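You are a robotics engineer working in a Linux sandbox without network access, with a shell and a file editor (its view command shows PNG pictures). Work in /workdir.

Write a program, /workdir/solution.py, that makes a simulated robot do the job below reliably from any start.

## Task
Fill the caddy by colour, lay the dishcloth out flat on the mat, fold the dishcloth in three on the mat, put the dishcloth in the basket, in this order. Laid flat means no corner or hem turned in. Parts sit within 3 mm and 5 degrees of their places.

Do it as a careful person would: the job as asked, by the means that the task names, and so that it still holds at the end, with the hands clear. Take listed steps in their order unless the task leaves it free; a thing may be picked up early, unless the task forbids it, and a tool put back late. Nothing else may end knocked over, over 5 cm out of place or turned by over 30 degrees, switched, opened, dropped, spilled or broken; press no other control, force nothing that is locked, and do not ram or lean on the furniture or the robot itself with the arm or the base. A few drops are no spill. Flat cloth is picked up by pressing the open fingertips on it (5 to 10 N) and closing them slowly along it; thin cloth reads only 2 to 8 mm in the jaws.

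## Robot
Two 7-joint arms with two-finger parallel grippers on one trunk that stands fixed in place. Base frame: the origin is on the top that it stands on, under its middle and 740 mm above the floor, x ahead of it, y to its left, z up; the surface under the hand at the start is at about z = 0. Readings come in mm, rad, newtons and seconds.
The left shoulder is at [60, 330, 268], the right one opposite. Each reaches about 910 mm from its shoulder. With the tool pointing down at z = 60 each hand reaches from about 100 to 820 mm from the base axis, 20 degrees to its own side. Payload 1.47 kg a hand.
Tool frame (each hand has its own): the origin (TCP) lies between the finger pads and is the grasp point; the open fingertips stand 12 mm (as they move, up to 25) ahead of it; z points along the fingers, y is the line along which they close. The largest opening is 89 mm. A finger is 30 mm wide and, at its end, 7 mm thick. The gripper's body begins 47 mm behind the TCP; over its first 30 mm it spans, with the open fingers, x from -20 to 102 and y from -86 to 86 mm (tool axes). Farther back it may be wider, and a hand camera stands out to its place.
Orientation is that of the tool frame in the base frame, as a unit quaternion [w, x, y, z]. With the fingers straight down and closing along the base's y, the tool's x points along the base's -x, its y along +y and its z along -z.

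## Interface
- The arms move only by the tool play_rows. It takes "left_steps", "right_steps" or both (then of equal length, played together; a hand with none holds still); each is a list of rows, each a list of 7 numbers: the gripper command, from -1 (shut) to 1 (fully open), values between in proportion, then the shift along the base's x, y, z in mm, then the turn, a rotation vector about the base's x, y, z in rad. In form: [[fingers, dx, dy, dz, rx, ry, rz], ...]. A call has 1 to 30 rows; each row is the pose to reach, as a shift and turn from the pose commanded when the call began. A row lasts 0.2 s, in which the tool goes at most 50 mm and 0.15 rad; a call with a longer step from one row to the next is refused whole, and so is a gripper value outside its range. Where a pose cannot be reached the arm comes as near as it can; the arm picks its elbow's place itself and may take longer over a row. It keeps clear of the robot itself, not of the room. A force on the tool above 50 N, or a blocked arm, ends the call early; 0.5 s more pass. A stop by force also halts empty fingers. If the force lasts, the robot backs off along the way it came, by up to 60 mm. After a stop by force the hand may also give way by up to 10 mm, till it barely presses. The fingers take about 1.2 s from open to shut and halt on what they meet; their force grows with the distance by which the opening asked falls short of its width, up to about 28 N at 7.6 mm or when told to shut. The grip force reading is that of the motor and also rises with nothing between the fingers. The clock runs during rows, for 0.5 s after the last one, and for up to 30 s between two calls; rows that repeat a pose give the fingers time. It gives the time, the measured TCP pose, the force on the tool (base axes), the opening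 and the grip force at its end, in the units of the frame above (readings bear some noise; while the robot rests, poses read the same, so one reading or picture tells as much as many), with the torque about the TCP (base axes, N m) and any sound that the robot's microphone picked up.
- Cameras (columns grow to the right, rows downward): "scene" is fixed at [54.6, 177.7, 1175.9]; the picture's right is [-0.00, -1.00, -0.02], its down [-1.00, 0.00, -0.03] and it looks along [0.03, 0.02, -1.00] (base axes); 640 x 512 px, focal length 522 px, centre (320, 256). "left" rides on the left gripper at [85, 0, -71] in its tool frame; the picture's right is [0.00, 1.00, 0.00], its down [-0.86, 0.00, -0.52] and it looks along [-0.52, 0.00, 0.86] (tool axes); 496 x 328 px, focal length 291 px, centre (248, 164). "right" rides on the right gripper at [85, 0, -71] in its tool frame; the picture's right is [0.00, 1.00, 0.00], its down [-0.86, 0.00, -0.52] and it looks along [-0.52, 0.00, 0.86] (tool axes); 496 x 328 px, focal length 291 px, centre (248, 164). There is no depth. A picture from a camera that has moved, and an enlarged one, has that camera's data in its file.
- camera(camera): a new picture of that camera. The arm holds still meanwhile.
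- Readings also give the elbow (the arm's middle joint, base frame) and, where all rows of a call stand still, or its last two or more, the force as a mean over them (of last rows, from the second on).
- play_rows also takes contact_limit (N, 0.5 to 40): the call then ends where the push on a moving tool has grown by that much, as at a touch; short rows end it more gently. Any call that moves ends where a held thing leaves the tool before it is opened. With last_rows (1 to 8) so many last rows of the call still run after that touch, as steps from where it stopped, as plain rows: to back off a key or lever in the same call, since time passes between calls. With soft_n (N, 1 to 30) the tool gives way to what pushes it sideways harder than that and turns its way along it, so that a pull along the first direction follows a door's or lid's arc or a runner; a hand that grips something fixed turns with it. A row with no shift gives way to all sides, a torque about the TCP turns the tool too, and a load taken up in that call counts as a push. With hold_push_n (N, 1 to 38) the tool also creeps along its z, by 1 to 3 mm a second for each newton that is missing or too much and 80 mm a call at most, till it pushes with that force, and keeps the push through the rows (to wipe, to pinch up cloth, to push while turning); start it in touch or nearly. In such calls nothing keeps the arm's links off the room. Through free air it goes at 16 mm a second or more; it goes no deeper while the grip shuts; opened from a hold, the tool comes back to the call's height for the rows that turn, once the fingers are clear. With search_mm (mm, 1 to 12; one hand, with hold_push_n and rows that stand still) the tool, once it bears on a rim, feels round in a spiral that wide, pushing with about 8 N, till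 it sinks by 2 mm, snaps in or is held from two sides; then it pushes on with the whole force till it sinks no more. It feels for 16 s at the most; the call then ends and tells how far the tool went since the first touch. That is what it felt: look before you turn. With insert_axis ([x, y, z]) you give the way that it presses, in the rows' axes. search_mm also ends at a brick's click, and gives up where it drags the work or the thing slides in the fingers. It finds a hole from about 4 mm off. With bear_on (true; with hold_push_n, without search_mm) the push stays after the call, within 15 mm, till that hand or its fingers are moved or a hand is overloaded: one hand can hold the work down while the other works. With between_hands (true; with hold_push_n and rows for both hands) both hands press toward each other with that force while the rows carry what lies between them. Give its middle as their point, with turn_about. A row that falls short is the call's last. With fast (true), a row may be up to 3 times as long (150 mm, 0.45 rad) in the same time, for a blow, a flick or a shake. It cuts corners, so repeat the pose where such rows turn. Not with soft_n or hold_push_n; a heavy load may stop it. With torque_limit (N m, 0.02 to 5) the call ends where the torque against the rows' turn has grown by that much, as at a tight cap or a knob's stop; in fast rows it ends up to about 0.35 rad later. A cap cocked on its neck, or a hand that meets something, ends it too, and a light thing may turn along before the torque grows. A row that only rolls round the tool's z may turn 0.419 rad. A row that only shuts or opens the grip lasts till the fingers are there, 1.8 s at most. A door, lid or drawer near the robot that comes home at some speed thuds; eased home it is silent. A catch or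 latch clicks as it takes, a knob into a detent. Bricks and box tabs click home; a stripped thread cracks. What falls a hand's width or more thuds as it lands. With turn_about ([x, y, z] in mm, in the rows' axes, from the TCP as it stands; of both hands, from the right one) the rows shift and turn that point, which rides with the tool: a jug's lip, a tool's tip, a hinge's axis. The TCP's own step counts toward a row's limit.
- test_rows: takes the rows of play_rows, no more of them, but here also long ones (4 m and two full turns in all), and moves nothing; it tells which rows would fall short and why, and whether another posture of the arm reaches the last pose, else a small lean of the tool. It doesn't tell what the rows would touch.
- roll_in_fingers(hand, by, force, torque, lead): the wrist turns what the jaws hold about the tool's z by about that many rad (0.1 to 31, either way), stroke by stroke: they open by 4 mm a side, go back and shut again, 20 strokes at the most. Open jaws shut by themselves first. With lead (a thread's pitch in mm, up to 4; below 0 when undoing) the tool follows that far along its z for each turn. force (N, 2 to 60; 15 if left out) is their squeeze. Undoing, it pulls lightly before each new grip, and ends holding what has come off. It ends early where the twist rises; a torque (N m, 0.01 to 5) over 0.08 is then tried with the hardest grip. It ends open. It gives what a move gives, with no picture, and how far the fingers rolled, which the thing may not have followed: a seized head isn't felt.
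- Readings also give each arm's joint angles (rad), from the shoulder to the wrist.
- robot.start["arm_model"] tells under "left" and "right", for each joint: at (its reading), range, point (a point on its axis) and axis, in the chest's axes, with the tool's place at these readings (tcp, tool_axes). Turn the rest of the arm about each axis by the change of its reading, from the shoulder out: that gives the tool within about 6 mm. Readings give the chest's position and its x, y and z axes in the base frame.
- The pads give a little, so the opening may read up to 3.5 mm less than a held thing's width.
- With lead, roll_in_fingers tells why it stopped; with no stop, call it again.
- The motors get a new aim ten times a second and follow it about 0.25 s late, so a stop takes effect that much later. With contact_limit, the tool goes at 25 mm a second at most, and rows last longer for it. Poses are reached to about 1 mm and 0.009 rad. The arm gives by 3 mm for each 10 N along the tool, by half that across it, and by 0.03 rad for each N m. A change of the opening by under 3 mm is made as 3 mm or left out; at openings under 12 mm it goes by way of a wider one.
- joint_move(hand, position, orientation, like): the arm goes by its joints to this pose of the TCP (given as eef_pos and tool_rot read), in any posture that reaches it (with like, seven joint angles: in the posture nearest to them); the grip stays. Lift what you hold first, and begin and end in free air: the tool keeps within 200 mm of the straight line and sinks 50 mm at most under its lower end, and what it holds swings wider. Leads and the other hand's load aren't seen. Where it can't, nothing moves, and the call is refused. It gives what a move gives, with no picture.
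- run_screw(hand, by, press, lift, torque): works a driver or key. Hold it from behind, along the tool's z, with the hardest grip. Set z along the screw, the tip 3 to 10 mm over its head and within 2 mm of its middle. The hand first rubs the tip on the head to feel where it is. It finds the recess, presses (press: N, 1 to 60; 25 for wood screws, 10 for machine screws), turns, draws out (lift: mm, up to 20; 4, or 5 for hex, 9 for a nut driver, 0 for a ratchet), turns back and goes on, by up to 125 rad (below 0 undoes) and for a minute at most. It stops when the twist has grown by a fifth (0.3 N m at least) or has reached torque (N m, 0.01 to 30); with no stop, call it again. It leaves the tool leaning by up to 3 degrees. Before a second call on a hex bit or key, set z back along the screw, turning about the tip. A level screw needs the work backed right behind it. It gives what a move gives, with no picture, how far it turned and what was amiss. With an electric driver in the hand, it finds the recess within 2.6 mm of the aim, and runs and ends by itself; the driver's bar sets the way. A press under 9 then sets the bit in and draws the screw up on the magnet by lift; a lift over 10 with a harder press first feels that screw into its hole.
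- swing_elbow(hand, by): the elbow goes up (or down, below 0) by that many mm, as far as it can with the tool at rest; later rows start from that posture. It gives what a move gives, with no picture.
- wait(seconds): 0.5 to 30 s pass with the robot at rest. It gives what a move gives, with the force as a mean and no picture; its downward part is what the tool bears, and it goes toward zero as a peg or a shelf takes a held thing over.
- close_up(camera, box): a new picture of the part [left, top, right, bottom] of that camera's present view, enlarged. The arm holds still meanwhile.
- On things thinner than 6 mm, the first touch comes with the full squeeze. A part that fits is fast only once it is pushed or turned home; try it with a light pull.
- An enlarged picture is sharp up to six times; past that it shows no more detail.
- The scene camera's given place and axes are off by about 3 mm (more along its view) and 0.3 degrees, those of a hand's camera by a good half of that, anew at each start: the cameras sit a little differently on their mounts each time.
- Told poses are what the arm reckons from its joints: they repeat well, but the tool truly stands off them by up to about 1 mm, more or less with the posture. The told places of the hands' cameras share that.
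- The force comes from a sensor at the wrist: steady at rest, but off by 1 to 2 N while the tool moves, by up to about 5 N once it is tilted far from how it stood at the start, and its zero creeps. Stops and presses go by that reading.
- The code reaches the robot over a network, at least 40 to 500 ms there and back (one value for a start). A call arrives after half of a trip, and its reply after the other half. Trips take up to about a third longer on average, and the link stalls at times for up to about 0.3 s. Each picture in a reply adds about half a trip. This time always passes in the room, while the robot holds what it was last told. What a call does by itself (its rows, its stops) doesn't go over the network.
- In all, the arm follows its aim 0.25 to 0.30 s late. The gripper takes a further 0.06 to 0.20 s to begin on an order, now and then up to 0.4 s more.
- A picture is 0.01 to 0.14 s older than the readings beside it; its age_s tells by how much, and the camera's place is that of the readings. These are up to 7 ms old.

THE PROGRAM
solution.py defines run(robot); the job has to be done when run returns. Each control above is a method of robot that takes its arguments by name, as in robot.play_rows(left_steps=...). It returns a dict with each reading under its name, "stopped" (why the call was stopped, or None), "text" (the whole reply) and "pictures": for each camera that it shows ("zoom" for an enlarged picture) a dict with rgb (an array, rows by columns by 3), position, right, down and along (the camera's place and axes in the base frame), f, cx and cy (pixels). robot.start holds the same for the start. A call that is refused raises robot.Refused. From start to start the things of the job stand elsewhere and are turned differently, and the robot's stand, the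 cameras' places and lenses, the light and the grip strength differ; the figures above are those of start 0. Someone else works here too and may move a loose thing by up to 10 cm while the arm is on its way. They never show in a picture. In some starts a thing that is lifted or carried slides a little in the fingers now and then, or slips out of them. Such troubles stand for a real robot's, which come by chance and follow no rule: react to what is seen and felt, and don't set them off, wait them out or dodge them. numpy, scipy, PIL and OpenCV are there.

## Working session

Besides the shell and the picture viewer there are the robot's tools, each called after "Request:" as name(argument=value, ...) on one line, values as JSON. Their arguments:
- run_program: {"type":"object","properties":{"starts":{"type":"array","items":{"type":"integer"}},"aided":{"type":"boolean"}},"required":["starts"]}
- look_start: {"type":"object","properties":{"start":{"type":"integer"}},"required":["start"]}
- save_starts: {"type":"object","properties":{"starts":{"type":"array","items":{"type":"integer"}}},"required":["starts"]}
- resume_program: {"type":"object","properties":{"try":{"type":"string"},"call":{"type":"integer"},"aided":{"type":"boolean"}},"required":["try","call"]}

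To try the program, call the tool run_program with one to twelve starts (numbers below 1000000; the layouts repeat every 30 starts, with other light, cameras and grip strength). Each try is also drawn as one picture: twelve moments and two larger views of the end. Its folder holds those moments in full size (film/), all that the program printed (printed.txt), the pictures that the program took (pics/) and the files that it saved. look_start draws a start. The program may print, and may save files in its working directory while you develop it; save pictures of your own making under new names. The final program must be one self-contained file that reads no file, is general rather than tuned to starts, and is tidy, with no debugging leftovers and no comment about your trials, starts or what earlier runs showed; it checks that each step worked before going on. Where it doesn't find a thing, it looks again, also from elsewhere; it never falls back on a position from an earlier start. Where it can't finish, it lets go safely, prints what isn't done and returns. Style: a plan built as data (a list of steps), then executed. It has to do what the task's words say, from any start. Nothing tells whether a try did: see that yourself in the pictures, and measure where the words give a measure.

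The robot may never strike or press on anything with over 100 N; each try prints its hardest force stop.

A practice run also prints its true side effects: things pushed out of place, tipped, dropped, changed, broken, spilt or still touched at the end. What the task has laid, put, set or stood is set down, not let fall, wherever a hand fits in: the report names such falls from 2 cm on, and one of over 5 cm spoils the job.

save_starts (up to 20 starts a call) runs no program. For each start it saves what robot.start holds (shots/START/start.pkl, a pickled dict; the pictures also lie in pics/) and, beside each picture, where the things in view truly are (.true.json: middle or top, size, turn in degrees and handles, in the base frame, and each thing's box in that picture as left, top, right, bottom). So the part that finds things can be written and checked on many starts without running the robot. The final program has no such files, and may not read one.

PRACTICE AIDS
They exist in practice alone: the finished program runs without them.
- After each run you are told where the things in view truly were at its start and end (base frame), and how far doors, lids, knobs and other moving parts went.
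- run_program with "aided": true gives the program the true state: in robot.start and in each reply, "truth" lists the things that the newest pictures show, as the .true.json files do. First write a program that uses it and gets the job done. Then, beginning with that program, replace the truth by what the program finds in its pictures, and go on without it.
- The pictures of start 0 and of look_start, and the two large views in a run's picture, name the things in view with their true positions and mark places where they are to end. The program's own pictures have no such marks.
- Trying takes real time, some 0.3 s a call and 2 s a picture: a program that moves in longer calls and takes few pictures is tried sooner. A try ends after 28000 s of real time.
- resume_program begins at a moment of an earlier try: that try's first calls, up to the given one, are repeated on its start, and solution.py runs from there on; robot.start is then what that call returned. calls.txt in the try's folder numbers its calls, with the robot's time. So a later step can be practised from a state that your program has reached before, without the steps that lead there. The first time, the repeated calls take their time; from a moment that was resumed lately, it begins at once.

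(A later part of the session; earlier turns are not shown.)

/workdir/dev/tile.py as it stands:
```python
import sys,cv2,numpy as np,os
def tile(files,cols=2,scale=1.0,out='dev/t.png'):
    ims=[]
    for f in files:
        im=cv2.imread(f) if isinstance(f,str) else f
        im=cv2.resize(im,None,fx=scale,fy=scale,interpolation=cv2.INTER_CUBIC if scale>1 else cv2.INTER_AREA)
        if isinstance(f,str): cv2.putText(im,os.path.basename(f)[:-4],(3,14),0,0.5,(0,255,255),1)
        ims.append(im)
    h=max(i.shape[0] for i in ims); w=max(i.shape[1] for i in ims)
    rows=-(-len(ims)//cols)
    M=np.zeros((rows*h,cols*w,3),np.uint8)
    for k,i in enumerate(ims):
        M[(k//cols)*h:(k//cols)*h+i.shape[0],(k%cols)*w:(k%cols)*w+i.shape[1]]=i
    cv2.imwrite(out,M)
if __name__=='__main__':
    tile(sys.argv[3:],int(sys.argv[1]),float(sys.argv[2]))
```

Request:
run_program(starts=[10,14,12,0,4,6,7,9,15,19,22,24], aided=true)

```text
start 10: the program ran to its end; ended at 351 s after 146 calls; force stops 0; side effects: none; picture: runs/051_start10/film.png
truly, at the start (base frame, mm): mint tin middle [222.0, -125.0, 36.0], turned 125.0 degrees; assam tin middle [443.0, -120.0, 36.0], turned 44.0 degrees; rooibos tin middle [120.0, -130.0, 36.0], turned 172.0 degrees; camomile tin middle [377.0, -120.0, 36.0], turned 80.0 degrees; jasmine tin middle [302.0, -130.0, 36.0], turned 90.0 degrees; dishcloth middle [197.0, 582.0, 23.0], its own corners [[89.0, 478.0, 9.0], [324.0, 556.0, 13.0], [305.0, 689.0, 9.0], [61.0, 624.0, 9.0]], 32% lying open; cloth basket top [171.0, 579.0, 8.0], turned 102.0 degrees; basket middle [171.0, 579.0, 21.0], turned 102.0 degrees; tea caddy middle [295.0, -225.0, 14.0], turned 90.0 degrees
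truly, at the end (base frame, mm): mint tin middle [222.0, -125.0, 36.0], turned 125.0 degrees; assam tin middle [443.0, -120.0, 36.0], turned 44.0 degrees; rooibos tin middle [120.0, -130.0, 36.0], turned 172.0 degrees; camomile tin middle [377.0, -120.0, 36.0], turned 80.0 degrees; jasmine tin middle [302.0, -130.0, 36.0], turned 90.0 degrees; dishcloth middle [178.0, 562.0, 15.0], its own corners [[16.0, 585.0, 27.0], [50.0, 475.0, 14.0], [326.0, 531.0, 12.0], [291.0, 666.0, 9.0]], 34% lying open; mat top [280.0, 180.0, 3.0], turned 90.0 degrees; cloth basket top [171.0, 578.0, 8.0], turned 102.0 degrees; tea caddy middle [295.0, -225.0, 14.0], turned 90.0 degrees; basket middle [171.0, 578.0, 21.0], turned 102.0 degrees
Done: find the mat
20 ([79, 167, 202, 206, 400, 419, 2028], 0.54) [[174, 347, 5], [185, -68, 7], [348, 98, 4], [192, 409, 4]] [415 233 348  65] open 0.56 top 44.0
35 missed left 0.0 [ 347.4  258.1   20.9 -233.8   -0.1   -0.1]
61 ([141, 204, 297, 76, 377, 414, 685], 0.69) [[281, 475, 1], [428, 81, 6], [153, -23, 8], [285, 366, 6]] [421 294 411 109] open 0.73 top 22.0
93 ([290, 294, 301, 405, 412, 418, 518], 0.97) [[158, 395, 16], [168, -18, 15], [456, -27, 6], [445, 393, 4]] [413 288 420 287] open 1.0 top 16.0
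Done: lay the dishcloth out flat
111 ([302, 307, 311, 145, 148, 153, 702], 0.36) [[170, 148, 30], [165, 0, 15], [454, -10, 6], [458, 137, 4]] [149 289 147 289] open 0.38 top 30.0
Done: fold the dishcloth in three
122 ([271, 276, 278, 144, 148, 153, 611], 0.33) [[224, 105, 32], [234, -42, 15], [518, -30, -12], [508, 118, 0]] [148 286 149 286] open 0.38 top 32.0
131 scooped 3.2 [524.   27.8] 1
146 B ([291, 296, 300, 128, 135, 138, 828], 0.31) [[16, 585, 27], [50, 475, 14], [326, 531, 12], [291, 666, 9]] [116 282 139 287] open 0.34 top 37.0
Done: put the dishcloth in the basket

start 14: the program ran to its end; ended at 271 s after 115 calls; force stops 0; side effects: none; picture: runs/051_start14/film.png
truly, at the start (base frame, mm): mint tin middle [222.0, -125.0, 36.0], turned 125.0 degrees; assam tin middle [446.0, -120.0, 36.0], turned 46.0 degrees; rooibos tin middle [125.0, -138.0, 36.0], turned 153.0 degrees; camomile tin middle [359.0, -140.0, 36.0], turned 70.0 degrees; jasmine tin middle [295.0, -125.0, 36.0], turned 101.0 degrees; dishcloth middle [201.0, 572.0, 23.0], its own corners [[64.0, 510.0, 9.0], [312.0, 506.0, 13.0], [338.0, 637.0, 9.0], [87.0, 657.0, 9.0]], 32% lying open; cloth basket top [175.0, 578.0, 8.0], turned 82.0 degrees; basket middle [175.0, 578.0, 21.0], turned 82.0 degrees; tea caddy middle [295.0, -225.0, 14.0], turned 90.0 degrees
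truly, at the end (base frame, mm): mint tin middle [222.0, -125.0, 36.0], turned 125.0 degrees; assam tin middle [446.0, -120.0, 36.0], turned 46.0 degrees; rooibos tin middle [125.0, -138.0, 36.0], turned 153.0 degrees; camomile tin middle [359.0, -140.0, 36.0], turned 70.0 degrees; jasmine tin middle [295.0, -125.0, 36.0], turned 101.0 degrees; dishcloth middle [179.0, 577.0, 16.0], its own corners [[334.0, 608.0, 10.0], [300.0, 555.0, 13.0], [25.0, 549.0, 9.0], [57.0, 660.0, 30.0]], 34% lying open; mat top [280.0, 180.0, 3.0], turned 90.0 degrees; cloth basket top [175.0, 578.0, 8.0], turned 82.0 degrees; tea caddy middle [295.0, -225.0, 14.0], turned 90.0 degrees; basket middle [175.0, 578.0, 21.0], turned 82.0 degrees
Done: find the mat
19 ([92, 180, 213, 321, 375, 415, 2747], 0.59) [[168, 350, 4], [193, -55, 4], [338, 104, 4], [242, 409, 4]] [406 215 320  95] open 0.63 top 38.0
51 ([290, 296, 302, 410, 414, 420, 631], 0.98) [[448, 418, 4], [453, 0, 9], [167, -19, 15], [159, 395, 15]] [418 287 414 290] open 1.0 top 15.0
Done: lay the dishcloth out flat
69 ([300, 307, 308, 149, 157, 163, 714], 0.38) [[449, 183, 4], [457, 23, 9], [167, -3, 9], [162, 144, 29]] [160 291 148 291] open 0.39 top 29.0
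Done: fold the dishcloth in three
80 ([275, 285, 287, 145, 158, 164, 695], 0.35) [[500, 160, 1], [522, 3, -8], [236, -43, 6], [219, 101, 30]] [159 290 147 289] open 0.39 top 30.0
91 ([256, 268, 271, 145, 156, 165, 634], 0.33) [[512, 154, -5], [518, 1, -35], [255, -53, 6], [234, 91, 30]] [156 272 147 287] open 0.38 top 30.0
100 scooped 4.1 [533.9  63.7] 12
115 B ([292, 294, 295, 127, 136, 143, 632], 0.32) [[334, 608, 10], [300, 555, 13], [25, 549, 9], [57, 660, 30]] [ 63 275 117 283] open 0.34 top 37.0
Done: put the dishcloth in the basket

start 12: the program ran to its end; ended at 295 s after 117 calls; force stops 0; side effects: none; picture: runs/051_start12/film.png
truly, at the start (base frame, mm): mint tin middle [222.0, -116.0, 36.0], turned 128.0 degrees; assam tin middle [433.0, -128.0, 36.0], turned 52.0 degrees; rooibos tin middle [121.0, -127.0, 36.0], turned 158.0 degrees; camomile tin middle [363.0, -128.0, 36.0], turned 76.0 degrees; jasmine tin middle [288.0, -135.0, 36.0], turned 96.0 degrees; dishcloth middle [200.0, 603.0, 23.0], its own corners [[88.0, 502.0, 9.0], [326.0, 573.0, 13.0], [311.0, 706.0, 9.0], [65.0, 649.0, 9.0]], 32% lying open; mat top [280.0, 180.0, 3.0], turned 90.0 degrees; cloth basket top [173.0, 601.0, 8.0], turned 100.0 degrees; basket middle [173.0, 601.0, 21.0], turned 100.0 degrees; tea caddy middle [295.0, -225.0, 14.0], turned 90.0 degrees
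truly, at the end (base frame, mm): mint tin middle [222.0, -116.0, 36.0], turned 128.0 degrees; assam tin middle [433.0, -128.0, 36.0], turned 52.0 degrees; rooibos tin middle [121.0, -127.0, 36.0], turned 158.0 degrees; camomile tin middle [363.0, -128.0, 36.0], turned 76.0 degrees; jasmine tin middle [288.0, -135.0, 36.0], turned 96.0 degrees; dishcloth middle [178.0, 593.0, 14.0], its own corners [[307.0, 682.0, 9.0], [334.0, 550.0, 10.0], [45.0, 500.0, 9.0], [27.0, 631.0, 31.0]], 37% lying open; mat top [280.0, 180.0, 3.0], turned 90.0 degrees; cloth basket top [173.0, 601.0, 8.0], turned 100.0 degrees; tea caddy middle [295.0, -225.0, 14.0], turned 90.0 degrees; basket middle [173.0, 601.0, 21.0], turned 100.0 degrees
Done: find the mat
20 ([63, 190, 240, 129, 346, 411, 790], 0.56) [[189, 348, 5], [186, -68, 4], [378, 61, 4], [156, 406, 4]] [416 231 410  67] open 0.58 top 42.0
52 ([281, 285, 297, 404, 408, 416, 621], 0.93) [[447, 399, 4], [411, -20, 5], [122, -5, 5], [156, 397, 13]] [421 289 404 291] open 0.98 top 16.0
Done: lay the dishcloth out flat
70 ([289, 299, 302, 145, 152, 160, 632], 0.36) [[419, 171, 4], [423, 6, 5], [133, 4, 4], [135, 131, 27]] [165 290 129 288] open 0.38 top 27.0
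Done: fold the dishcloth in three
82 ([295, 302, 304, 140, 150, 160, 651], 0.36) [[482, 141, 1], [497, -23, 3], [204, -32, 4], [199, 98, 26]] [165 293 132 287] open 0.39 top 26.0
93 ([263, 268, 270, 142, 148, 155, 669], 0.32) [[513, 128, -6], [520, -33, -28], [245, -54, 4], [233, 75, 26]] [163 278 131 287] open 0.37 top 26.0
102 scooped 3.2 [532.4  36.3] 7
117 B ([288, 294, 300, 141, 146, 152, 757], 0.34) [[307, 682, 9], [334, 550, 10], [45, 500, 9], [27, 631, 31]] [135 293 134 285] open 0.37 top 39.0
Done: put the dishcloth in the basket

start 0: the program ran to its end; ended at 262 s after 116 calls; force stops 0; side effects: none; picture: runs/051_start0/film.png
truly, at the start (base frame, mm): mint tin middle [223.0, -126.0, 36.0], turned 129.0 degrees; assam tin middle [440.0, -123.0, 36.0], turned 40.0 degrees; rooibos tin middle [100.0, -140.0, 36.0], turned 160.0 degrees; camomile tin middle [358.0, -137.0, 36.0], turned 84.0 degrees; jasmine tin middle [293.0, -125.0, 36.0], turned 100.0 degrees; dishcloth middle [304.0, 585.0, 23.0], its own corners [[164.0, 529.0, 9.0], [412.0, 515.0, 13.0], [444.0, 644.0, 9.0], [193.0, 675.0, 9.0]], 32% lying open; mat top [280.0, 180.0, 3.0], turned 90.0 degrees; cloth basket top [278.0, 593.0, 8.0], turned 80.0 degrees; basket middle [278.0, 593.0, 21.0], turned 80.0 degrees; tea caddy middle [295.0, -225.0, 14.0], turned 90.0 degrees
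truly, at the end (base frame, mm): mint tin middle [223.0, -126.0, 36.0], turned 129.0 degrees; assam tin middle [440.0, -123.0, 36.0], turned 40.0 degrees; rooibos tin middle [100.0, -140.0, 36.0], turned 160.0 degrees; camomile tin middle [358.0, -137.0, 36.0], turned 84.0 degrees; jasmine tin middle [293.0, -125.0, 36.0], turned 100.0 degrees; dishcloth middle [283.0, 585.0, 16.0], its own corners [[441.0, 609.0, 10.0], [383.0, 491.0, 12.0], [122.0, 564.0, 11.0], [169.0, 683.0, 27.0]], 33% lying open; mat top [280.0, 180.0, 3.0], turned 90.0 degrees; cloth basket top [278.0, 592.0, 8.0], turned 80.0 degrees; tea caddy middle [295.0, -225.0, 14.0], turned 90.0 degrees; basket middle [278.0, 592.0, 21.0], turned 80.0 degrees
Done: find the mat
19 ([88, 203, 234, 143, 367, 401, 1026], 0.59) [[254, 343, 4], [183, -58, 4], [389, 27, 4], [240, 396, 4]] [407 223 398  55] open 0.6 top 42.0
51 ([292, 298, 301, 409, 414, 419, 605], 0.98) [[447, 414, 4], [450, -5, 5], [159, -17, 12], [157, 395, 15]] [419 291 412 291] open 1.0 top 16.0
Done: lay the dishcloth out flat
69 ([297, 308, 310, 146, 157, 165, 711], 0.38) [[449, 179, 4], [450, 19, 5], [159, 2, 10], [160, 147, 28]] [160 292 146 292] open 0.39 top 28.0
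Done: fold the dishcloth in three
81 ([269, 283, 284, 144, 157, 165, 716], 0.35) [[512, 150, -1], [522, -8, -10], [234, -36, 9], [226, 108, 29]] [159 290 146 291] open 0.39 top 29.0
92 ([255, 270, 271, 143, 156, 164, 723], 0.33) [[523, 143, -11], [519, -12, -31], [248, -42, 10], [238, 102, 29]] [156 276 146 291] open 0.38 top 29.0
101 scooped 3.8 [531.1  50.5] 6
116 B ([295, 297, 300, 121, 135, 138, 639], 0.32) [[441, 609, 10], [383, 491, 12], [122, 564, 11], [169, 683, 27]] [131 271 129 282] open 0.33 top 45.0
Done: put the dishcloth in the basket

start 4: the program ran to its end; ended at 271 s after 106 calls; force stops 0; side effects: none; picture: runs/051_start4/film.png
truly, at the start (base frame, mm): mint tin middle [225.0, -129.0, 36.0], turned 122.0 degrees; assam tin middle [441.0, -131.0, 36.0], turned 35.0 degrees; rooibos tin middle [132.0, -139.0, 36.0], turned 164.0 degrees; camomile tin middle [373.0, -130.0, 36.0], turned 74.0 degrees; jasmine tin middle [311.0, -120.0, 36.0], turned 96.0 degrees; dishcloth middle [286.0, 562.0, 23.0], its own corners [[160.0, 481.0, 9.0], [406.0, 513.0, 13.0], [412.0, 646.0, 9.0], [161.0, 629.0, 9.0]], 32% lying open; mat top [280.0, 180.0, 3.0], turned 90.0 degrees; cloth basket top [260.0, 565.0, 8.0], turned 91.0 degrees; basket middle [260.0, 565.0, 21.0], turned 91.0 degrees; tea caddy middle [295.0, -225.0, 14.0], turned 90.0 degrees
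truly, at the end (base frame, mm): mint tin middle [225.0, -129.0, 36.0], turned 122.0 degrees; assam tin middle [441.0, -131.0, 36.0], turned 35.0 degrees; rooibos tin middle [132.0, -139.0, 36.0], turned 164.0 degrees; camomile tin middle [373.0, -130.0, 36.0], turned 74.0 degrees; jasmine tin middle [311.0, -120.0, 36.0], turned 96.0 degrees; dishcloth middle [254.0, 553.0, 13.0], its own corners [[410.0, 621.0, 10.0], [396.0, 492.0, 14.0], [105.0, 477.0, 14.0], [124.0, 621.0, 30.0]], 36% lying open; mat top [280.0, 180.0, 3.0], turned 90.0 degrees; cloth basket top [260.0, 564.0, 8.0], turned 91.0 degrees; tea caddy middle [295.0, -225.0, 14.0], turned 90.0 degrees; basket middle [260.0, 564.0, 21.0], turned 91.0 degrees
Done: find the mat
20 ([102, 202, 238, 141, 374, 407, 828], 0.6) [[218, 349, 4], [185, -61, 4], [395, 34, 4], [241, 407, 5]] [411 230 404  62] open 0.62 top 48.0
52 ([289, 295, 301, 406, 410, 417, 615], 0.96) [[447, 416, 4], [450, -5, 9], [161, -15, 13], [157, 397, 13]] [421 289 412 291] open 1.0 top 15.0
Done: lay the dishcloth out flat
70 ([301, 303, 306, 142, 148, 150, 695], 0.35) [[450, 162, 16], [453, 11, 9], [162, 1, 11], [160, 138, 19]] [151 291 137 291] open 0.38 top 22.0
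Done: fold the dishcloth in three
82 ([273, 278, 280, 141, 142, 149, 705], 0.32) [[514, 134, -1], [524, -17, -11], [237, -42, 10], [227, 95, 19]] [152 289 138 290] open 0.38 top 21.0
91 scooped 4.4 [523.   45.6] 5
106 B ([291, 305, 311, 130, 141, 146, 811], 0.33) [[410, 621, 10], [396, 492, 14], [105, 477, 14], [124, 621, 30]] [130 291 146 287] open 0.36 top 38.0
Done: put the dishcloth in the basket

start 6: the program ran to its end; ended at 274 s after 117 calls; force stops 0; side effects: none; picture: runs/051_start6/film.png
truly, at the start (base frame, mm): mint tin middle [222.0, -125.0, 36.0], turned 125.0 degrees; assam tin middle [445.0, -128.0, 36.0], turned 51.0 degrees; rooibos tin middle [139.0, -134.0, 36.0], turned 157.0 degrees; camomile tin middle [369.0, -125.0, 36.0], turned 65.0 degrees; jasmine tin middle [293.0, -134.0, 36.0], turned 101.0 degrees; dishcloth middle [253.0, 607.0, 23.0], its own corners [[153.0, 495.0, 9.0], [382.0, 591.0, 13.0], [353.0, 721.0, 9.0], [115.0, 638.0, 9.0]], 32% lying open; cloth basket top [227.0, 602.0, 8.0], turned 106.0 degrees; basket middle [227.0, 602.0, 21.0], turned 106.0 degrees; tea caddy middle [295.0, -225.0, 14.0], turned 90.0 degrees
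truly, at the end (base frame, mm): mint tin middle [222.0, -125.0, 36.0], turned 125.0 degrees; assam tin middle [445.0, -128.0, 36.0], turned 51.0 degrees; rooibos tin middle [139.0, -134.0, 36.0], turned 157.0 degrees; camomile tin middle [369.0, -125.0, 36.0], turned 65.0 degrees; jasmine tin middle [293.0, -134.0, 36.0], turned 101.0 degrees; dishcloth middle [229.0, 591.0, 14.0], its own corners [[357.0, 699.0, 9.0], [384.0, 572.0, 9.0], [106.0, 481.0, 13.0], [86.0, 618.0, 31.0]], 35% lying open; mat top [280.0, 180.0, 3.0], turned 90.0 degrees; cloth basket top [227.0, 601.0, 8.0], turned 106.0 degrees; tea caddy middle [295.0, -225.0, 14.0], turned 90.0 degrees; basket middle [227.0, 601.0, 21.0], turned 106.0 degrees
Done: find the mat
20 ([97, 166, 198, 289, 412, 424, 2779], 0.56) [[240, 344, 4], [185, -58, 5], [340, 91, 4], [264, 397, 4]] [406 215 315  58] open 0.57 top 39.0
52 ([290, 297, 303, 409, 415, 420, 703], 0.99) [[434, 428, 4], [454, 9, 4], [167, -16, 15], [146, 395, 13]] [419 288 412 290] open 1.0 top 15.0
Done: lay the dishcloth out flat
70 ([300, 308, 310, 136, 149, 155, 687], 0.36) [[444, 176, 12], [448, 26, 4], [154, 9, 9], [158, 140, 28]] [150 295 132 289] open 0.37 top 30.0
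Done: fold the dishcloth in three
82 ([270, 285, 288, 136, 150, 155, 535], 0.33) [[507, 148, 2], [520, 0, -11], [235, -40, 8], [226, 92, 28]] [149 288 134 288] open 0.37 top 30.0
93 ([254, 270, 273, 132, 149, 155, 556], 0.31) [[519, 144, -6], [515, -4, -33], [251, -47, 8], [240, 84, 28]] [150 271 133 287] open 0.36 top 30.0
102 scooped 4.0 [531.5  55.9] 10
117 B ([291, 296, 299, 133, 138, 147, 691], 0.33) [[357, 699, 9], [384, 572, 9], [106, 481, 13], [86, 618, 31]] [130 293 140 284] open 0.35 top 47.0
Done: put the dishcloth in the basket

start 7: the program ran to its end; ended at 372 s after 146 calls; force stops 0; side effects: none; picture: runs/051_start7/film.png
truly, at the start (base frame, mm): mint tin middle [222.0, -125.0, 36.0], turned 125.0 degrees; assam tin middle [440.0, -130.0, 36.0], turned 47.0 degrees; rooibos tin middle [104.0, -138.0, 36.0], turned -179.0 degrees; camomile tin middle [371.0, -134.0, 36.0], turned 77.0 degrees; jasmine tin middle [311.0, -125.0, 36.0], turned 92.0 degrees; dishcloth middle [308.0, 573.0, 23.0], its own corners [[173.0, 508.0, 9.0], [421.0, 510.0, 13.0], [444.0, 641.0, 9.0], [192.0, 655.0, 9.0]], 32% lying open; mat top [280.0, 180.0, 3.0], turned 90.0 degrees; cloth basket top [282.0, 579.0, 8.0], turned 84.0 degrees; basket middle [282.0, 579.0, 21.0], turned 84.0 degrees
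truly, at the end (base frame, mm): mint tin middle [222.0, -125.0, 36.0], turned 125.0 degrees; assam tin middle [440.0, -130.0, 36.0], turned 47.0 degrees; rooibos tin middle [104.0, -138.0, 36.0], turned -179.0 degrees; camomile tin middle [371.0, -134.0, 36.0], turned 77.0 degrees; jasmine tin middle [311.0, -125.0, 36.0], turned 92.0 degrees; dishcloth middle [269.0, 553.0, 14.0], its own corners [[126.0, 619.0, 16.0], [127.0, 495.0, 33.0], [416.0, 496.0, 9.0], [327.0, 554.0, 19.0]], 34% lying open; mat top [280.0, 180.0, 3.0], turned 90.0 degrees; cloth basket top [282.0, 575.0, 8.0], turned 84.0 degrees; tea caddy middle [295.0, -225.0, 14.0], turned 90.0 degrees; basket middle [282.0, 575.0, 21.0], turned 84.0 degrees
Done: find the mat
19 ([126, 210, 243, 163, 405, 409, 718], 0.65) [[209, 343, 6], [179, -61, 5], [393, 15, 4], [272, 398, 4]] [405 227 402  84] open 0.65 top 43.0
51 ([278, 286, 297, 404, 416, 420, 711], 0.95) [[444, 401, 4], [410, -13, 9], [118, -6, 10], [155, 395, 15]] [415 292 403 289] open 0.96 top 22.0
82 ([289, 297, 305, 410, 415, 420, 668], 0.98) [[145, 395, 10], [164, -15, 14], [452, -24, 4], [439, 396, 4]] [410 288 420 294] open 1.0 top 16.0
Done: lay the dishcloth out flat
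100 ([308, 310, 315, 145, 150, 156, 795], 0.37) [[160, 150, 20], [161, 8, 14], [446, -7, 6], [453, 144, 6]] [142 286 151 293] open 0.38 top 27.0
Done: fold the dishcloth in three
111 ([279, 290, 297, 139, 146, 158, 682], 0.34) [[204, 110, 20], [220, -32, 14], [504, -17, 4], [465, 131, 8]] [143 285 153 262] open 0.36 top 30.0
122 ([260, 268, 271, 140, 149, 159, 856], 0.31) [[228, 93, 19], [249, -48, 14], [518, -17, -22], [474, 124, 7]] [143 273 151 248] open 0.34 top 29.0
131 scooped 3.2 [535.4  27.6] 4
146 B ([290, 300, 306, 125, 135, 139, 854], 0.31) [[126, 619, 16], [127, 495, 33], [416, 496, 9], [327, 554, 19]] [125 290 107 211] open 0.34 top 48.0
Done: put the dishcloth in the basket

start 9: the program ran to its end; ended at 316 s after 138 calls; force stops 0; side effects: none; picture: runs/051_start9/film.png
truly, at the start (base frame, mm): mint tin middle [223.0, -125.0, 36.0], turned 123.0 degrees; assam tin middle [440.0, -116.0, 36.0], turned 53.0 degrees; rooibos tin middle [145.0, -124.0, 36.0], turned 157.0 degrees; camomile tin middle [369.0, -126.0, 36.0], turned 72.0 degrees; jasmine tin middle [296.0, -132.0, 36.0], turned 84.0 degrees; dishcloth middle [240.0, 606.0, 23.0], its own corners [[123.0, 512.0, 9.0], [364.0, 570.0, 13.0], [357.0, 703.0, 9.0], [109.0, 660.0, 9.0]], 32% lying open; mat top [280.0, 180.0, 3.0], turned 90.0 degrees; cloth basket top [214.0, 606.0, 8.0], turned 97.0 degrees; basket middle [214.0, 606.0, 21.0], turned 97.0 degrees; tea caddy middle [295.0, -225.0, 14.0], turned 90.0 degrees
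truly, at the end (base frame, mm): mint tin middle [223.0, -125.0, 36.0], turned 123.0 degrees; rooibos tin middle [145.0, -124.0, 36.0], turned 157.0 degrees; camomile tin middle [369.0, -126.0, 36.0], turned 72.0 degrees; jasmine tin middle [296.0, -132.0, 36.0], turned 84.0 degrees; dishcloth middle [402.0, 109.0, 18.0], its own corners [[374.0, -7.0, 9.0], [341.0, 240.0, 19.0], [378.0, 15.0, 14.0], [395.0, 124.0, 4.0]], 26% lying open; mat top [280.0, 180.0, 3.0], turned 90.0 degrees; cloth basket top [215.0, 598.0, 8.0], turned 97.0 degrees; basket middle [215.0, 598.0, 21.0], turned 97.0 degrees
Done: find the mat
20 ([80, 166, 200, 279, 399, 412, 3259], 0.54) [[212, 346, 4], [193, -57, 5], [344, 97, 4], [242, 396, 5]] [403 216 316  58] open 0.55 top 39.0
52 ([290, 296, 300, 411, 415, 420, 735], 0.98) [[441, 423, 4], [455, 6, 10], [169, -18, 16], [153, 394, 8]] [417 287 412 289] open 1.0 top 16.0
Done: lay the dishcloth out flat
60 SHORT right [ 189.1  269.4   23.2 -177.1    0.1    0.8] [ 189.5  265.    16.  -177.1    0.2    0. ]
70 ([299, 304, 307, 135, 151, 161, 773], 0.36) [[446, 185, 4], [447, 27, 11], [156, 12, 9], [162, 140, 15]] [158 291 128 288] open 0.37 top 35.0
Done: fold the dishcloth in three
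81 ([293, 320, 329, 121, 142, 153, 684], 0.36) [[454, 178, 4], [449, 25, 5], [159, 15, 15], [185, 95, 21]] [153 290  84 282] open 0.37 top 27.0
Setback: the fold came apart
113 ([32, 158, 216, 185, 337, 475, 3211], 0.55) [[175, 439, 7], [402, 112, 8], [183, -78, 9], [373, 258, 10]] [398 290 386 268] open 0.58 top 21.0
Setback: the cloth slipped out of the fingers or the way was blocked
Not done: lay the dishcloth out flat
Not done: fold the dishcloth in three
Not done: put the dishcloth in the basket

start 15: the program ran to its end; ended at 245 s after 105 calls; force stops 0; side effects: none; picture: runs/051_start15/film.png
truly, at the start (base frame, mm): mint tin middle [222.0, -125.0, 36.0], turned 125.0 degrees; assam tin middle [442.0, -123.0, 36.0], turned 57.0 degrees; rooibos tin middle [141.0, -135.0, 36.0], turned 147.0 degrees; camomile tin middle [363.0, -129.0, 36.0], turned 77.0 degrees; jasmine tin middle [295.0, -139.0, 36.0], turned 104.0 degrees; dishcloth middle [208.0, 574.0, 23.0], its own corners [[88.0, 483.0, 9.0], [331.0, 534.0, 13.0], [327.0, 667.0, 9.0], [77.0, 631.0, 9.0]], 32% lying open; mat top [280.0, 180.0, 3.0], turned 90.0 degrees; cloth basket top [181.0, 574.0, 8.0], turned 95.0 degrees; basket middle [181.0, 574.0, 21.0], turned 95.0 degrees; tea caddy middle [295.0, -225.0, 14.0], turned 90.0 degrees
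truly, at the end (base frame, mm): mint tin middle [222.0, -125.0, 36.0], turned 125.0 degrees; assam tin middle [442.0, -123.0, 36.0], turned 57.0 degrees; rooibos tin middle [141.0, -135.0, 36.0], turned 147.0 degrees; camomile tin middle [363.0, -129.0, 36.0], turned 77.0 degrees; jasmine tin middle [295.0, -139.0, 36.0], turned 104.0 degrees; dishcloth middle [179.0, 567.0, 14.0], its own corners [[323.0, 630.0, 9.0], [321.0, 507.0, 12.0], [28.0, 504.0, 11.0], [46.0, 624.0, 31.0]], 35% lying open; mat top [280.0, 180.0, 3.0], turned 90.0 degrees; cloth basket top [181.0, 574.0, 8.0], turned 95.0 degrees; tea caddy middle [295.0, -225.0, 14.0], turned 90.0 degrees; basket middle [181.0, 574.0, 21.0], turned 95.0 degrees
Done: find the mat
19 ([89, 206, 250, 130, 365, 410, 801], 0.61) [[165, 341, 4], [175, -73, 4], [379, 51, 4], [183, 404, 4]] [414 239 404  66] open 0.63 top 48.0
51 ([292, 297, 303, 411, 415, 420, 661], 0.99) [[450, 417, 4], [457, -4, 6], [169, -18, 16], [162, 395, 15]] [421 289 413 289] open 1.0 top 16.0
Done: lay the dishcloth out flat
69 ([300, 305, 308, 134, 151, 160, 663], 0.36) [[447, 182, 4], [451, 19, 6], [157, 12, 9], [161, 139, 24]] [163 294 128 290] open 0.37 top 31.0
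Done: fold the dishcloth in three
81 ([263, 272, 273, 134, 150, 155, 585], 0.31) [[515, 152, -6], [519, -8, -20], [237, -29, 8], [232, 98, 23]] [161 284 128 290] open 0.37 top 30.0
90 scooped 3.2 [528.   62.2] 9
105 B ([290, 294, 295, 128, 140, 151, 728], 0.32) [[323, 630, 9], [321, 507, 12], [28, 504, 11], [46, 624, 31]] [123 293 123 278] open 0.35 top 43.0
Done: put the dishcloth in the basket

start 19: the program ran to its end; ended at 249 s after 106 calls; force stops 0; side effects: none; picture: runs/051_start19/film.png
truly, at the start (base frame, mm): mint tin middle [222.0, -125.0, 36.0], turned 125.0 degrees; assam tin middle [438.0, -137.0, 36.0], turned 52.0 degrees; rooibos tin middle [124.0, -126.0, 36.0], turned 127.0 degrees; camomile tin middle [366.0, -114.0, 36.0], turned 73.0 degrees; jasmine tin middle [301.0, -135.0, 36.0], turned 87.0 degrees; dishcloth middle [213.0, 562.0, 23.0], its own corners [[92.0, 472.0, 9.0], [336.0, 520.0, 13.0], [333.0, 654.0, 9.0], [83.0, 620.0, 9.0]], 33% lying open; mat top [280.0, 180.0, 3.0], turned 90.0 degrees; cloth basket top [186.0, 562.0, 8.0], turned 94.0 degrees; basket middle [186.0, 562.0, 21.0], turned 94.0 degrees; tea caddy middle [295.0, -225.0, 14.0], turned 90.0 degrees
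truly, at the end (base frame, mm): mint tin middle [222.0, -125.0, 36.0], turned 125.0 degrees; assam tin middle [438.0, -137.0, 36.0], turned 52.0 degrees; rooibos tin middle [124.0, -126.0, 36.0], turned 127.0 degrees; camomile tin middle [366.0, -114.0, 36.0], turned 73.0 degrees; jasmine tin middle [301.0, -135.0, 36.0], turned 87.0 degrees; dishcloth middle [186.0, 552.0, 13.0], its own corners [[336.0, 633.0, 13.0], [332.0, 495.0, 9.0], [55.0, 468.0, 16.0], [50.0, 614.0, 37.0]], 37% lying open; mat top [280.0, 180.0, 3.0], turned 90.0 degrees; cloth basket top [187.0, 560.0, 8.0], turned 95.0 degrees; tea caddy middle [295.0, -225.0, 14.0], turned 90.0 degrees; basket middle [187.0, 560.0, 21.0], turned 95.0 degrees
Done: find the mat
20 ([117, 209, 245, 184, 400, 411, 648], 0.64) [[156, 349, 5], [194, -53, 4], [389, 45, 4], [215, 413, 4]] [404 218 407  87] open 0.66 top 42.0
52 ([290, 296, 301, 410, 412, 419, 672], 0.97) [[450, 418, 4], [454, -1, 4], [166, -16, 15], [159, 398, 14]] [419 289 414 292] open 1.0 top 16.0
Done: lay the dishcloth out flat
70 ([298, 304, 306, 135, 146, 154, 664], 0.35) [[453, 169, 6], [449, 16, 4], [156, 14, 10], [164, 144, 30]] [153 293 132 291] open 0.38 top 32.0
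Done: fold the dishcloth in three
82 ([265, 274, 276, 133, 147, 154, 546], 0.31) [[518, 141, -2], [522, -10, -12], [234, -32, 9], [232, 99, 30]] [151 290 133 291] open 0.37 top 32.0
91 scooped 3.5 [526.1  53.3] 6
106 B ([294, 298, 300, 137, 143, 150, 715], 0.34) [[336, 633, 13], [332, 495, 9], [55, 468, 16], [50, 614, 37]] [138 278 148 288] open 0.37 top 37.0
Done: put the dishcloth in the basket

start 22: the program ran to its end; ended at 348 s after 150 calls; force stops 0; side effects: none; picture: runs/051_start22/film.png
truly, at the start (base frame, mm): mint tin middle [222.0, -125.0, 36.0], turned 125.0 degrees; assam tin middle [449.0, -129.0, 36.0], turned 51.0 degrees; rooibos tin middle [121.0, -127.0, 36.0], turned 143.0 degrees; camomile tin middle [360.0, -139.0, 36.0], turned 87.0 degrees; jasmine tin middle [291.0, -117.0, 36.0], turned 96.0 degrees; dishcloth middle [188.0, 595.0, 23.0], its own corners [[55.0, 526.0, 9.0], [303.0, 535.0, 13.0], [322.0, 667.0, 9.0], [70.0, 674.0, 9.0]], 32% lying open; cloth basket top [162.0, 600.0, 8.0], turned 85.0 degrees; tea caddy middle [295.0, -225.0, 14.0], turned 90.0 degrees; basket middle [162.0, 600.0, 21.0], turned 85.0 degrees
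truly, at the end (base frame, mm): mint tin middle [222.0, -125.0, 36.0], turned 125.0 degrees; assam tin middle [449.0, -129.0, 36.0], turned 51.0 degrees; rooibos tin middle [121.0, -127.0, 36.0], turned 143.0 degrees; camomile tin middle [360.0, -139.0, 36.0], turned 87.0 degrees; jasmine tin middle [291.0, -117.0, 36.0], turned 96.0 degrees; dishcloth middle [162.0, 590.0, 15.0], its own corners [[20.0, 665.0, 23.0], [46.0, 558.0, 20.0], [294.0, 514.0, 9.0], [299.0, 647.0, 10.0]], 35% lying open; mat top [280.0, 180.0, 3.0], turned 90.0 degrees; cloth basket top [162.0, 600.0, 8.0], turned 85.0 degrees; tea caddy middle [295.0, -225.0, 14.0], turned 90.0 degrees; basket middle [162.0, 600.0, 21.0], turned 85.0 degrees
Done: find the mat
20 ([76, 151, 204, 229, 359, 416, 1769], 0.52) [[179, 350, 4], [182, -58, 4], [291, 131, 5], [246, 407, 4]] [408 218 280  88] open 0.55 top 35.0
47 SHORT left [ 193.4  311.4  110.  -269.8  -33.7    7.5] [ 147.1  311.6   15.4 -269.5  -33.8    7.4]
54 ([164, 225, 261, 124, 368, 383, 3883], 0.67) [[374, 351, 4], [404, -9, 4], [283, 102, 6], [232, 320, 8]] [361 164 224 145] open 0.67 top 35.0
85 ([287, 297, 302, 406, 415, 421, 652], 0.97) [[152, 393, 17], [140, -11, 10], [429, -33, 4], [439, 387, 4]] [404 290 420 287] open 0.99 top 17.0
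Done: lay the dishcloth out flat
103 ([304, 317, 322, 135, 144, 149, 740], 0.35) [[138, 124, 24], [146, 3, 11], [437, -14, 4], [427, 131, 21]] [122 292 146 289] open 0.37 top 24.0
Done: fold the dishcloth in three
115 ([301, 315, 320, 136, 143, 149, 736], 0.35) [[175, 95, 26], [192, -27, 11], [485, -32, 5], [462, 114, 21]] [124 293 149 288] open 0.37 top 26.0
126 ([271, 280, 289, 133, 140, 147, 843], 0.31) [[213, 65, 27], [234, -53, 11], [522, -46, -10], [498, 101, 16]] [121 289 151 287] open 0.37 top 27.0
135 scooped 3.3 [520.9  14.6] 3
150 B ([290, 293, 297, 130, 137, 145, 733], 0.32) [[20, 665, 23], [46, 558, 20], [294, 514, 9], [299, 647, 10]] [110 252 133 280] open 0.35 top 39.0
Done: put the dishcloth in the basket

start 24: the program ran to its end; ended at 274 s after 119 calls; force stops 0; side effects: none; picture: runs/051_start24/film.png
truly, at the start (base frame, mm): mint tin middle [222.0, -125.0, 36.0], turned 125.0 degrees; assam tin middle [435.0, -125.0, 36.0], turned 50.0 degrees; rooibos tin middle [132.0, -128.0, 36.0], turned 146.0 degrees; camomile tin middle [364.0, -133.0, 36.0], turned 67.0 degrees; jasmine tin middle [285.0, -136.0, 36.0], turned 92.0 degrees; dishcloth middle [213.0, 594.0, 23.0], its own corners [[68.0, 555.0, 9.0], [312.0, 511.0, 13.0], [359.0, 636.0, 9.0], [114.0, 696.0, 9.0]], 32% lying open; mat top [280.0, 180.0, 3.0], turned 90.0 degrees; cloth basket top [189.0, 604.0, 8.0], turned 73.0 degrees; tea caddy middle [295.0, -225.0, 14.0], turned 90.0 degrees; basket middle [189.0, 604.0, 21.0], turned 73.0 degrees
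truly, at the end (base frame, mm): mint tin middle [222.0, -125.0, 36.0], turned 125.0 degrees; assam tin middle [435.0, -125.0, 36.0], turned 50.0 degrees; rooibos tin middle [132.0, -128.0, 36.0], turned 146.0 degrees; camomile tin middle [364.0, -133.0, 36.0], turned 67.0 degrees; jasmine tin middle [285.0, -136.0, 36.0], turned 92.0 degrees; dishcloth middle [188.0, 602.0, 15.0], its own corners [[342.0, 619.0, 9.0], [308.0, 517.0, 9.0], [57.0, 580.0, 24.0], [65.0, 706.0, 23.0]], 35% lying open; mat top [280.0, 180.0, 3.0], turned 90.0 degrees; cloth basket top [188.0, 604.0, 8.0], turned 73.0 degrees; tea caddy middle [295.0, -225.0, 14.0], turned 90.0 degrees; basket middle [188.0, 604.0, 21.0], turned 73.0 degrees
Done: find the mat
20 ([94, 197, 235, 184, 363, 402, 794], 0.61) [[204, 344, 4], [180, -72, 5], [369, 66, 4], [190, 407, 4]] [417 234 385  65] open 0.62 top 38.0
54 ([280, 286, 297, 396, 409, 416, 651], 0.93) [[448, 407, 4], [428, -12, 5], [149, -5, 18], [160, 390, 15]] [419 279 395 289] open 0.95 top 19.0
Done: lay the dishcloth out flat
72 ([299, 306, 309, 142, 152, 162, 802], 0.36) [[427, 174, 4], [440, 10, 5], [153, -2, 13], [144, 127, 24]] [165 287 130 288] open 0.37 top 24.0
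Done: fold the dishcloth in three
84 ([288, 297, 299, 144, 151, 162, 877], 0.36) [[482, 147, 1], [514, -14, -2], [223, -42, 8], [201, 89, 15]] [164 293 133 287] open 0.38 top 22.0
95 ([262, 272, 275, 146, 151, 159, 853], 0.32) [[506, 137, 1], [521, -22, -32], [251, -57, 8], [225, 73, 15]] [163 275 133 289] open 0.37 top 22.0
104 scooped 4.3 [529.9  42.1] 9
119 B ([305, 308, 309, 130, 135, 140, 935], 0.33) [[342, 619, 9], [308, 517, 9], [57, 580, 24], [65, 706, 23]] [108 259 126 291] open 0.35 top 37.0
Done: put the dishcloth in the basket
```

```bash
cd /workdir; for s in 12 7 24 0; do echo == $s; grep -A19 " span" runs/051_start$s/log.txt | head -20 | tail -5 | cut -c1-90; done; echo; grep -A14 " span" runs/051_start22/log.txt | head -15 | tail -8 | cut -c1-140; sed -n '/pic .*fold_l/,/came apart/p' runs/051_start9/log.txt | head -48 | cut -c1-110 | grep -v "STOP"; python3 dev/tile.py 4 0.8 runs/051_start9/{052,070,081}_survey_mat_r.png runs/051_start9/*fold_r.png runs/051_start9/*slide_r.png runs/051_start7/*slide_r.png runs/051_start24/054_survey_mat_r.png runs/051_start12/052_survey_mat_r.png
```

```text
== 12
 48 127.1 move right [142.5  -5.5   6.5 -90.2  -0.   -0.2] F [0.3 0.2 0.2] gap 0.0 q 0.92 
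 49 128.8 move right [191.7  -4.5 109.5 -90.    0.    0.2] F [-0.2 -0.3  0.3] gap 0.0 q 0.
 50 133.7 move left [ 380.1  559.8  219.5 -140.    -0.1    0.1] F [ 0.  -0.1  0. ] gap 0.0
 51 136.4 move right [319.9 157.4 414.4 -89.9  -0.1  30.9] F [-1.3 -0.6 -0.7] gap 88.8 q 0
 52 136.4 pic 052_survey_mat_r [[447, 399, 4], [411, -20, 5], [122, -5, 5], [156, 397, 13]
== 7
 47 130.2 move right [138.9  -0.    5.4 -90.2  -0.1  -0.1] F [-0.2  0.5  0.3] gap 0.0 q 0.
 48 132.0 move right [189.4   1.6 110.4 -90.2  -0.2   0. ] F [-0.2  0.4  0.5] gap 0.0 q 0.
 49 136.9 move left [ 379.4  560.7  219.9 -139.8   -0.1    0.1] F [-0.2  0.3  0.5] gap 0.0
 50 139.7 move right [321.  156.6 413.8 -90.2   0.2  30.7] F [-0.3  0.4  0.8] gap 88.4 q 0
 51 139.7 pic 051_survey_mat_r [[444, 401, 4], [410, -13, 9], [118, -6, 10], [155, 395, 15
== 24
 50 117.3 move right [142.3   3.3   6.1 -90.2  -0.2   0.5] F [ 0.3  0.  -0.3] gap 0.0 q 0.
 51 118.8 move right [191.6   2.7 110.1 -90.2   0.1  -0.2] F [ 0.  -0.2 -0.1] gap 0.0 q 0.
 52 123.4 move left [ 379.9  560.4  220.3 -140.    -0.1   -0. ] F [-0.3  0.  -0.1] gap 0.0
 53 126.6 move right [320.4 156.8 413.1 -90.   -0.1  31.1] F [ 0.2  0.  -0.7] gap 88.8 q 0
 54 126.6 pic 054_survey_mat_r [[448, 407, 4], [428, -12, 5], [149, -5, 18], [160, 390, 15
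== 0
 47 112.8 move right [139.   -1.6   6.1 -90.2  -0.1   0.4] F [0.2 0.  0. ] gap 0.0 q 0.50 
 48 114.2 move right [191.   -1.7 109.4 -90.2   0.2  -0. ] F [ 0.4  0.2 -0.2] gap 0.0 q 0.
 49 118.9 move left [ 380.3  560.4  219.7 -140.2    0.1    0.1] F [-0.1 -0.1  0. ] gap 0.0
 50 121.3 move right [320.9 157.1 413.7 -90.1   0.   30.8] F [0.2 0.  0.1] gap 88.9 q 0.50
 51 121.3 pic 051_survey_mat_r [[447, 414, 4], [450, -5, 5], [159, -17, 12], [157, 395, 15

 44 108.6 move left [ 205.4  311.1   24.8 -270.   -34.3    7.7] F [ 0.1 -0.2 -0.2] gap 0.0 q 0.44 -0.11 -0.28 2.79 -0.06 1.07 -1.35
 45 110.5 STOP stopped in row 7 (left hand): the force on the tool changed by as much as was asked; the commanded pose now li
 45 110.5 move left [ 206.2  311.3    9.  -270.   -33.7    7.7] F [ 0.1 -0.1  1.5] gap 0.0 q 0.45 -0.05 -0.28 2.81 -0.05 0.99 -1.36
 46 113.0 move left [ 148.4  311.8   10.8 -269.7  -33.6    7. ] F [ 0.5 -0.3  0.1] gap 0.0 q 0.43 -0.26 -0.26 3.00 -0.08 0.99 -1.30
 47 113.9 move left [ 147.1  311.6   15.4 -269.5  -33.8    7.4] F [ 0.4 -0.4  0.3] gap 0.0 q 0.43 -0.28 -0.25 3.00 -0.08 1.02 -1.28
 47 113.9 SHORT left [ 193.4  311.4  110.  -269.8  -33.7    7.5] [ 147.1  311.6   15.4 -269.5  -33.8    7.4]
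 48 116.3 move right [205.4  74.2  25.6 -90.2  -0.1   0.2] F [0.1 0.7 0.7] gap 0.0 q 0.90 0.19 0.32 2.40 -0.11 0.56 -0.26
 49 118.5 STOP stopped in row 7 (right hand): the force on the tool changed by as much as was asked; the commanded pose now l
 55 130.9 pic 055_fold_l [[441, 423, 4], [455, 6, 10], [169, -18, 16], [153, 394, 8]] [417 287 412 289] open 1
 56 132.4 move left [ 422.4  276.    60.7 -177.3   -0.1   -0. ] F [-0.2  0.  -0.1] gap 54.0 q -0.10 -0.09 0.26
 56 132.4 move right [ 190.5  264.7   61.  -177.6    0.2   -0.1] F [ 0.9 -0.6 -0.3] gap 54.0 q 1.11 0.64 0.30 
 57 135.0 move left [ 422.2  275.3   13.9 -177.3    0.     0. ] F [-0.4 -0.3  0. ] gap 54.0 q -0.10 0.06 0.25 
 57 135.0 move right [ 188.7  265.1   13.8 -177.5   -0.1    0.1] F [ 0.2 -0.5 -0.5] gap 54.0 q 1.12 0.72 0.29 
 58 136.4 jaws left [ 422.5  275.2    2.8 -177.3    0.     0. ] F [-0.1  0.1  0. ] gap 54.0 {'hold_push_n': 7}
 58 136.4 jaws right [ 188.7  265.6    2.1 -177.5   -0.1    0.1] F [ 0.  -0.1  1.4] gap 54.0 {'hold_push_n': 7
 59 141.6 jaws left [ 424.5  274.3    4.4 -177.6    0.2    0. ] F [-0.3 -1.5  5.7] gap 2.3 {'hold_push_n': 7}
 59 141.6 jaws right [ 189.1  269.4    5.2 -177.1    0.1    0.8] F [0.3 2.8 7.3] gap 7.6 {'hold_push_n': 7}
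 60 143.1 move left [ 421.9  274.4   18.7 -177.6   -0.1    0.1] F [-1.1 -0.3 -0.6] gap 2.3 q -0.10 0.04 0.25 2
 60 143.1 move right [ 189.5  265.    16.  -177.1    0.2    0. ] F [ 1.3 -0.2 -0.8] gap 2.7 q 1.13 0.71 0.28 1
 60 143.1 SHORT right [ 189.1  269.4   23.2 -177.1    0.1    0.8] [ 189.5  265.    16.  -177.1    0.2    0. ]
 61 147.0 move left [ 429.8  111.6   60.7 -177.6   -0.1    0.1] F [-1.6 -0.2 -0.3] gap 2.3 q 0.11 0.11 0.43 2.
 61 147.0 move right [ 196.4  101.    61.  -177.5   -0.2    0.3] F [ 2.  -0.2  0.1] gap 2.7 q 0.92 0.17 0.35 2
 62 147.0 pic 062_fold_l [[444, 230, 4], [448, 27, 11], [159, 12, 15], [159, 181, 26]] [203 289 169 290] open 
 63 147.0 pic 063_fold_r [[444, 230, 4], [448, 27, 11], [159, 12, 15], [160, 181, 27]] [203 289 169 289] open 
 63 147.0 hems [np.float64(2.9999999999999716), np.float64(0.9999999999999716)]
 64 149.5 move left [ 432.9   53.6   13.7 -177.1    0.    -0.5] F [-1.7 -0.3  0.7] gap 2.3 q 0.23 0.33 0.40 2.
 64 149.5 move right [ 199.8   42.1   14.5 -177.6    0.1   -0.3] F [1.6 0.7 2.1] gap 2.7 q 0.88 0.14 0.32 2.51
 65 151.4 jaws left [ 433.2   53.7   13.8 -177.1    0.1   -0.5] F [-0.4 -0.1 -0.2] gap 30.4 
 65 151.4 jaws right [ 199.1   40.8   13.7 -177.5    0.1   -0.3] F [ 0.2 -0.2 -0.3] gap 30.0 
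 66 152.4 move left [ 432.5   53.5   92.5 -177.1    0.1   -0.5] F [-0.2 -0.1  0. ] gap 30.4 q 0.19 0.14 0.46 2
 66 152.4 move right [ 199.3   40.8   93.3 -177.5    0.2   -0.2] F [ 0.   0.  -0.1] gap 30.0 q 0.86 -0.08 0.35
 67 154.3 move right [ 306.9 -131.   249.9 -149.9   -1.    -0.4] F [ 0.2 -0.1 -0.7] gap 30.0 q 0.74 -0.54 -0.0
 68 158.1 move left [ 380.6  559.8  220.5 -140.2   -0.2    0.2] F [-0.5 -0.2 -0.4] gap 30.4 q -0.37 -0.27 -0.2
 69 160.8 move right [320.6 157.5 414.5 -90.    0.   30.5] F [-0.1 -0.4 -0.9] gap 88.9 q 1.05 -0.11 -0.09 1.75
 70 160.8 pic 070_survey_mat_r [[446, 185, 4], [447, 27, 11], [156, 12, 9], [162, 140, 15]] [158 291 128 288] 
 70 160.8 ([299, 304, 307, 135, 151, 161, 773], 0.36) [[446, 185, 4], [447, 27, 11], [156, 12, 9], [162, 140, 
 70 160.8 missing 70.95939991704029
 71 164.4 move right [ 388.9   17.3  148.8 -174.2    0.2   -0.3] F [ 0.2  0.4 -0.2] gap 50.2 q 0.89 0.09 -0.08
 72 164.4 pic 072_slide_r [[446, 185, 4], [447, 27, 11], [156, 12, 9], [162, 140, 15]] [158 291 128 288] open 
 73 166.5 move right [ 389.1   13.6   50.5 -174.     0.3   -2.6] F [ 0.1 -0.2 -0.2] gap 0.0 q 0.95 0.27 -0.14 
 74 169.4 move right [ 388.1   26.4    7.9 -173.9    0.6   -3. ] F [-0.1 -0.6 -0.2] gap 0.0 q 0.96 0.39 -0.12 
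 75 170.8 jaws right [ 388.8   27.     4.5 -173.9    0.6   -3.1] F [-2.3 -2.6  8.2] gap 0.0 {'hold_push_n': 7}
 76 177.5 move right [ 471.2   -9.8    2.8 -173.8    0.2   -3. ] F [-5.9  0.6  7.6] gap 0.0 q 0.80 0.49 -0.13 
 77 177.5 pic 077_slide_r [[454, 178, 4], [449, 25, 5], [159, 15, 15], [185, 95, 21]] [153 290  84 282] open 0
 78 178.7 move right [ 472.   -13.2   78.9 -174.     0.4   -3.3] F [ 0.  -0.3 -0.7] gap 0.0 q 0.81 0.34 -0.15 
 79 179.6 move left [ 380.7  559.8  219.3 -139.7    0.3   -0. ] F [-0.3 -0.2  0. ] gap 30.4 q -0.37 -0.27 -0.2
 80 182.9 move right [319.2 157.9 413.4 -89.6  -0.2  30.8] F [-0.2 -0.3 -1. ] gap 88.9 q 0.86 -0.12 0.09 1.76 
 81 182.9 pic 081_survey_mat_r [[454, 178, 4], [449, 25, 5], [159, 15, 15], [185, 95, 21]] [153 290  84 282] o
 81 182.9 ([293, 320, 329, 121, 142, 153, 684], 0.36) [[454, 178, 4], [449, 25, 5], [159, 15, 15], [185, 95, 2
 81 182.9 pairs [(78, array([212., -28.]), array([479.,  26.])), (81, array([159.,  10.]), array([479.,  26.])
 82 187.1 move right [ 179.7   25.   149.5 -187.1    0.2   -0. ] F [ 0.4 -0.2 -0.3] gap 46.4 q 0.75 -0.28 0.48
 83 187.1 pic 083_pinch_corner_r [[454, 178, 4], [449, 25, 5], [159, 15, 15], [185, 95, 21]] [153 290  84 282]
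 83 187.1 corner [159.  10.] [153.  16.]
 84 188.6 move right [ 164.1   27.7   61.7 -172.8    0.1   -0.1] F [ 0.2  0.3 -0.2] gap 46.4 q 0.77 -0.08 0.53
 85 191.2 move right [ 164.1   27.6   13.8 -172.5   -0.5    0.1] F [ 0.2  0.3 -0.3] gap 46.4 q 0.75 0.08 0.52 
 86 192.7 jaws right [ 164.6   28.1    2.7 -172.4   -0.5    0.1] F [-0.2 -0.7  2.5] gap 46.4 {'hold_push_n': 7
```

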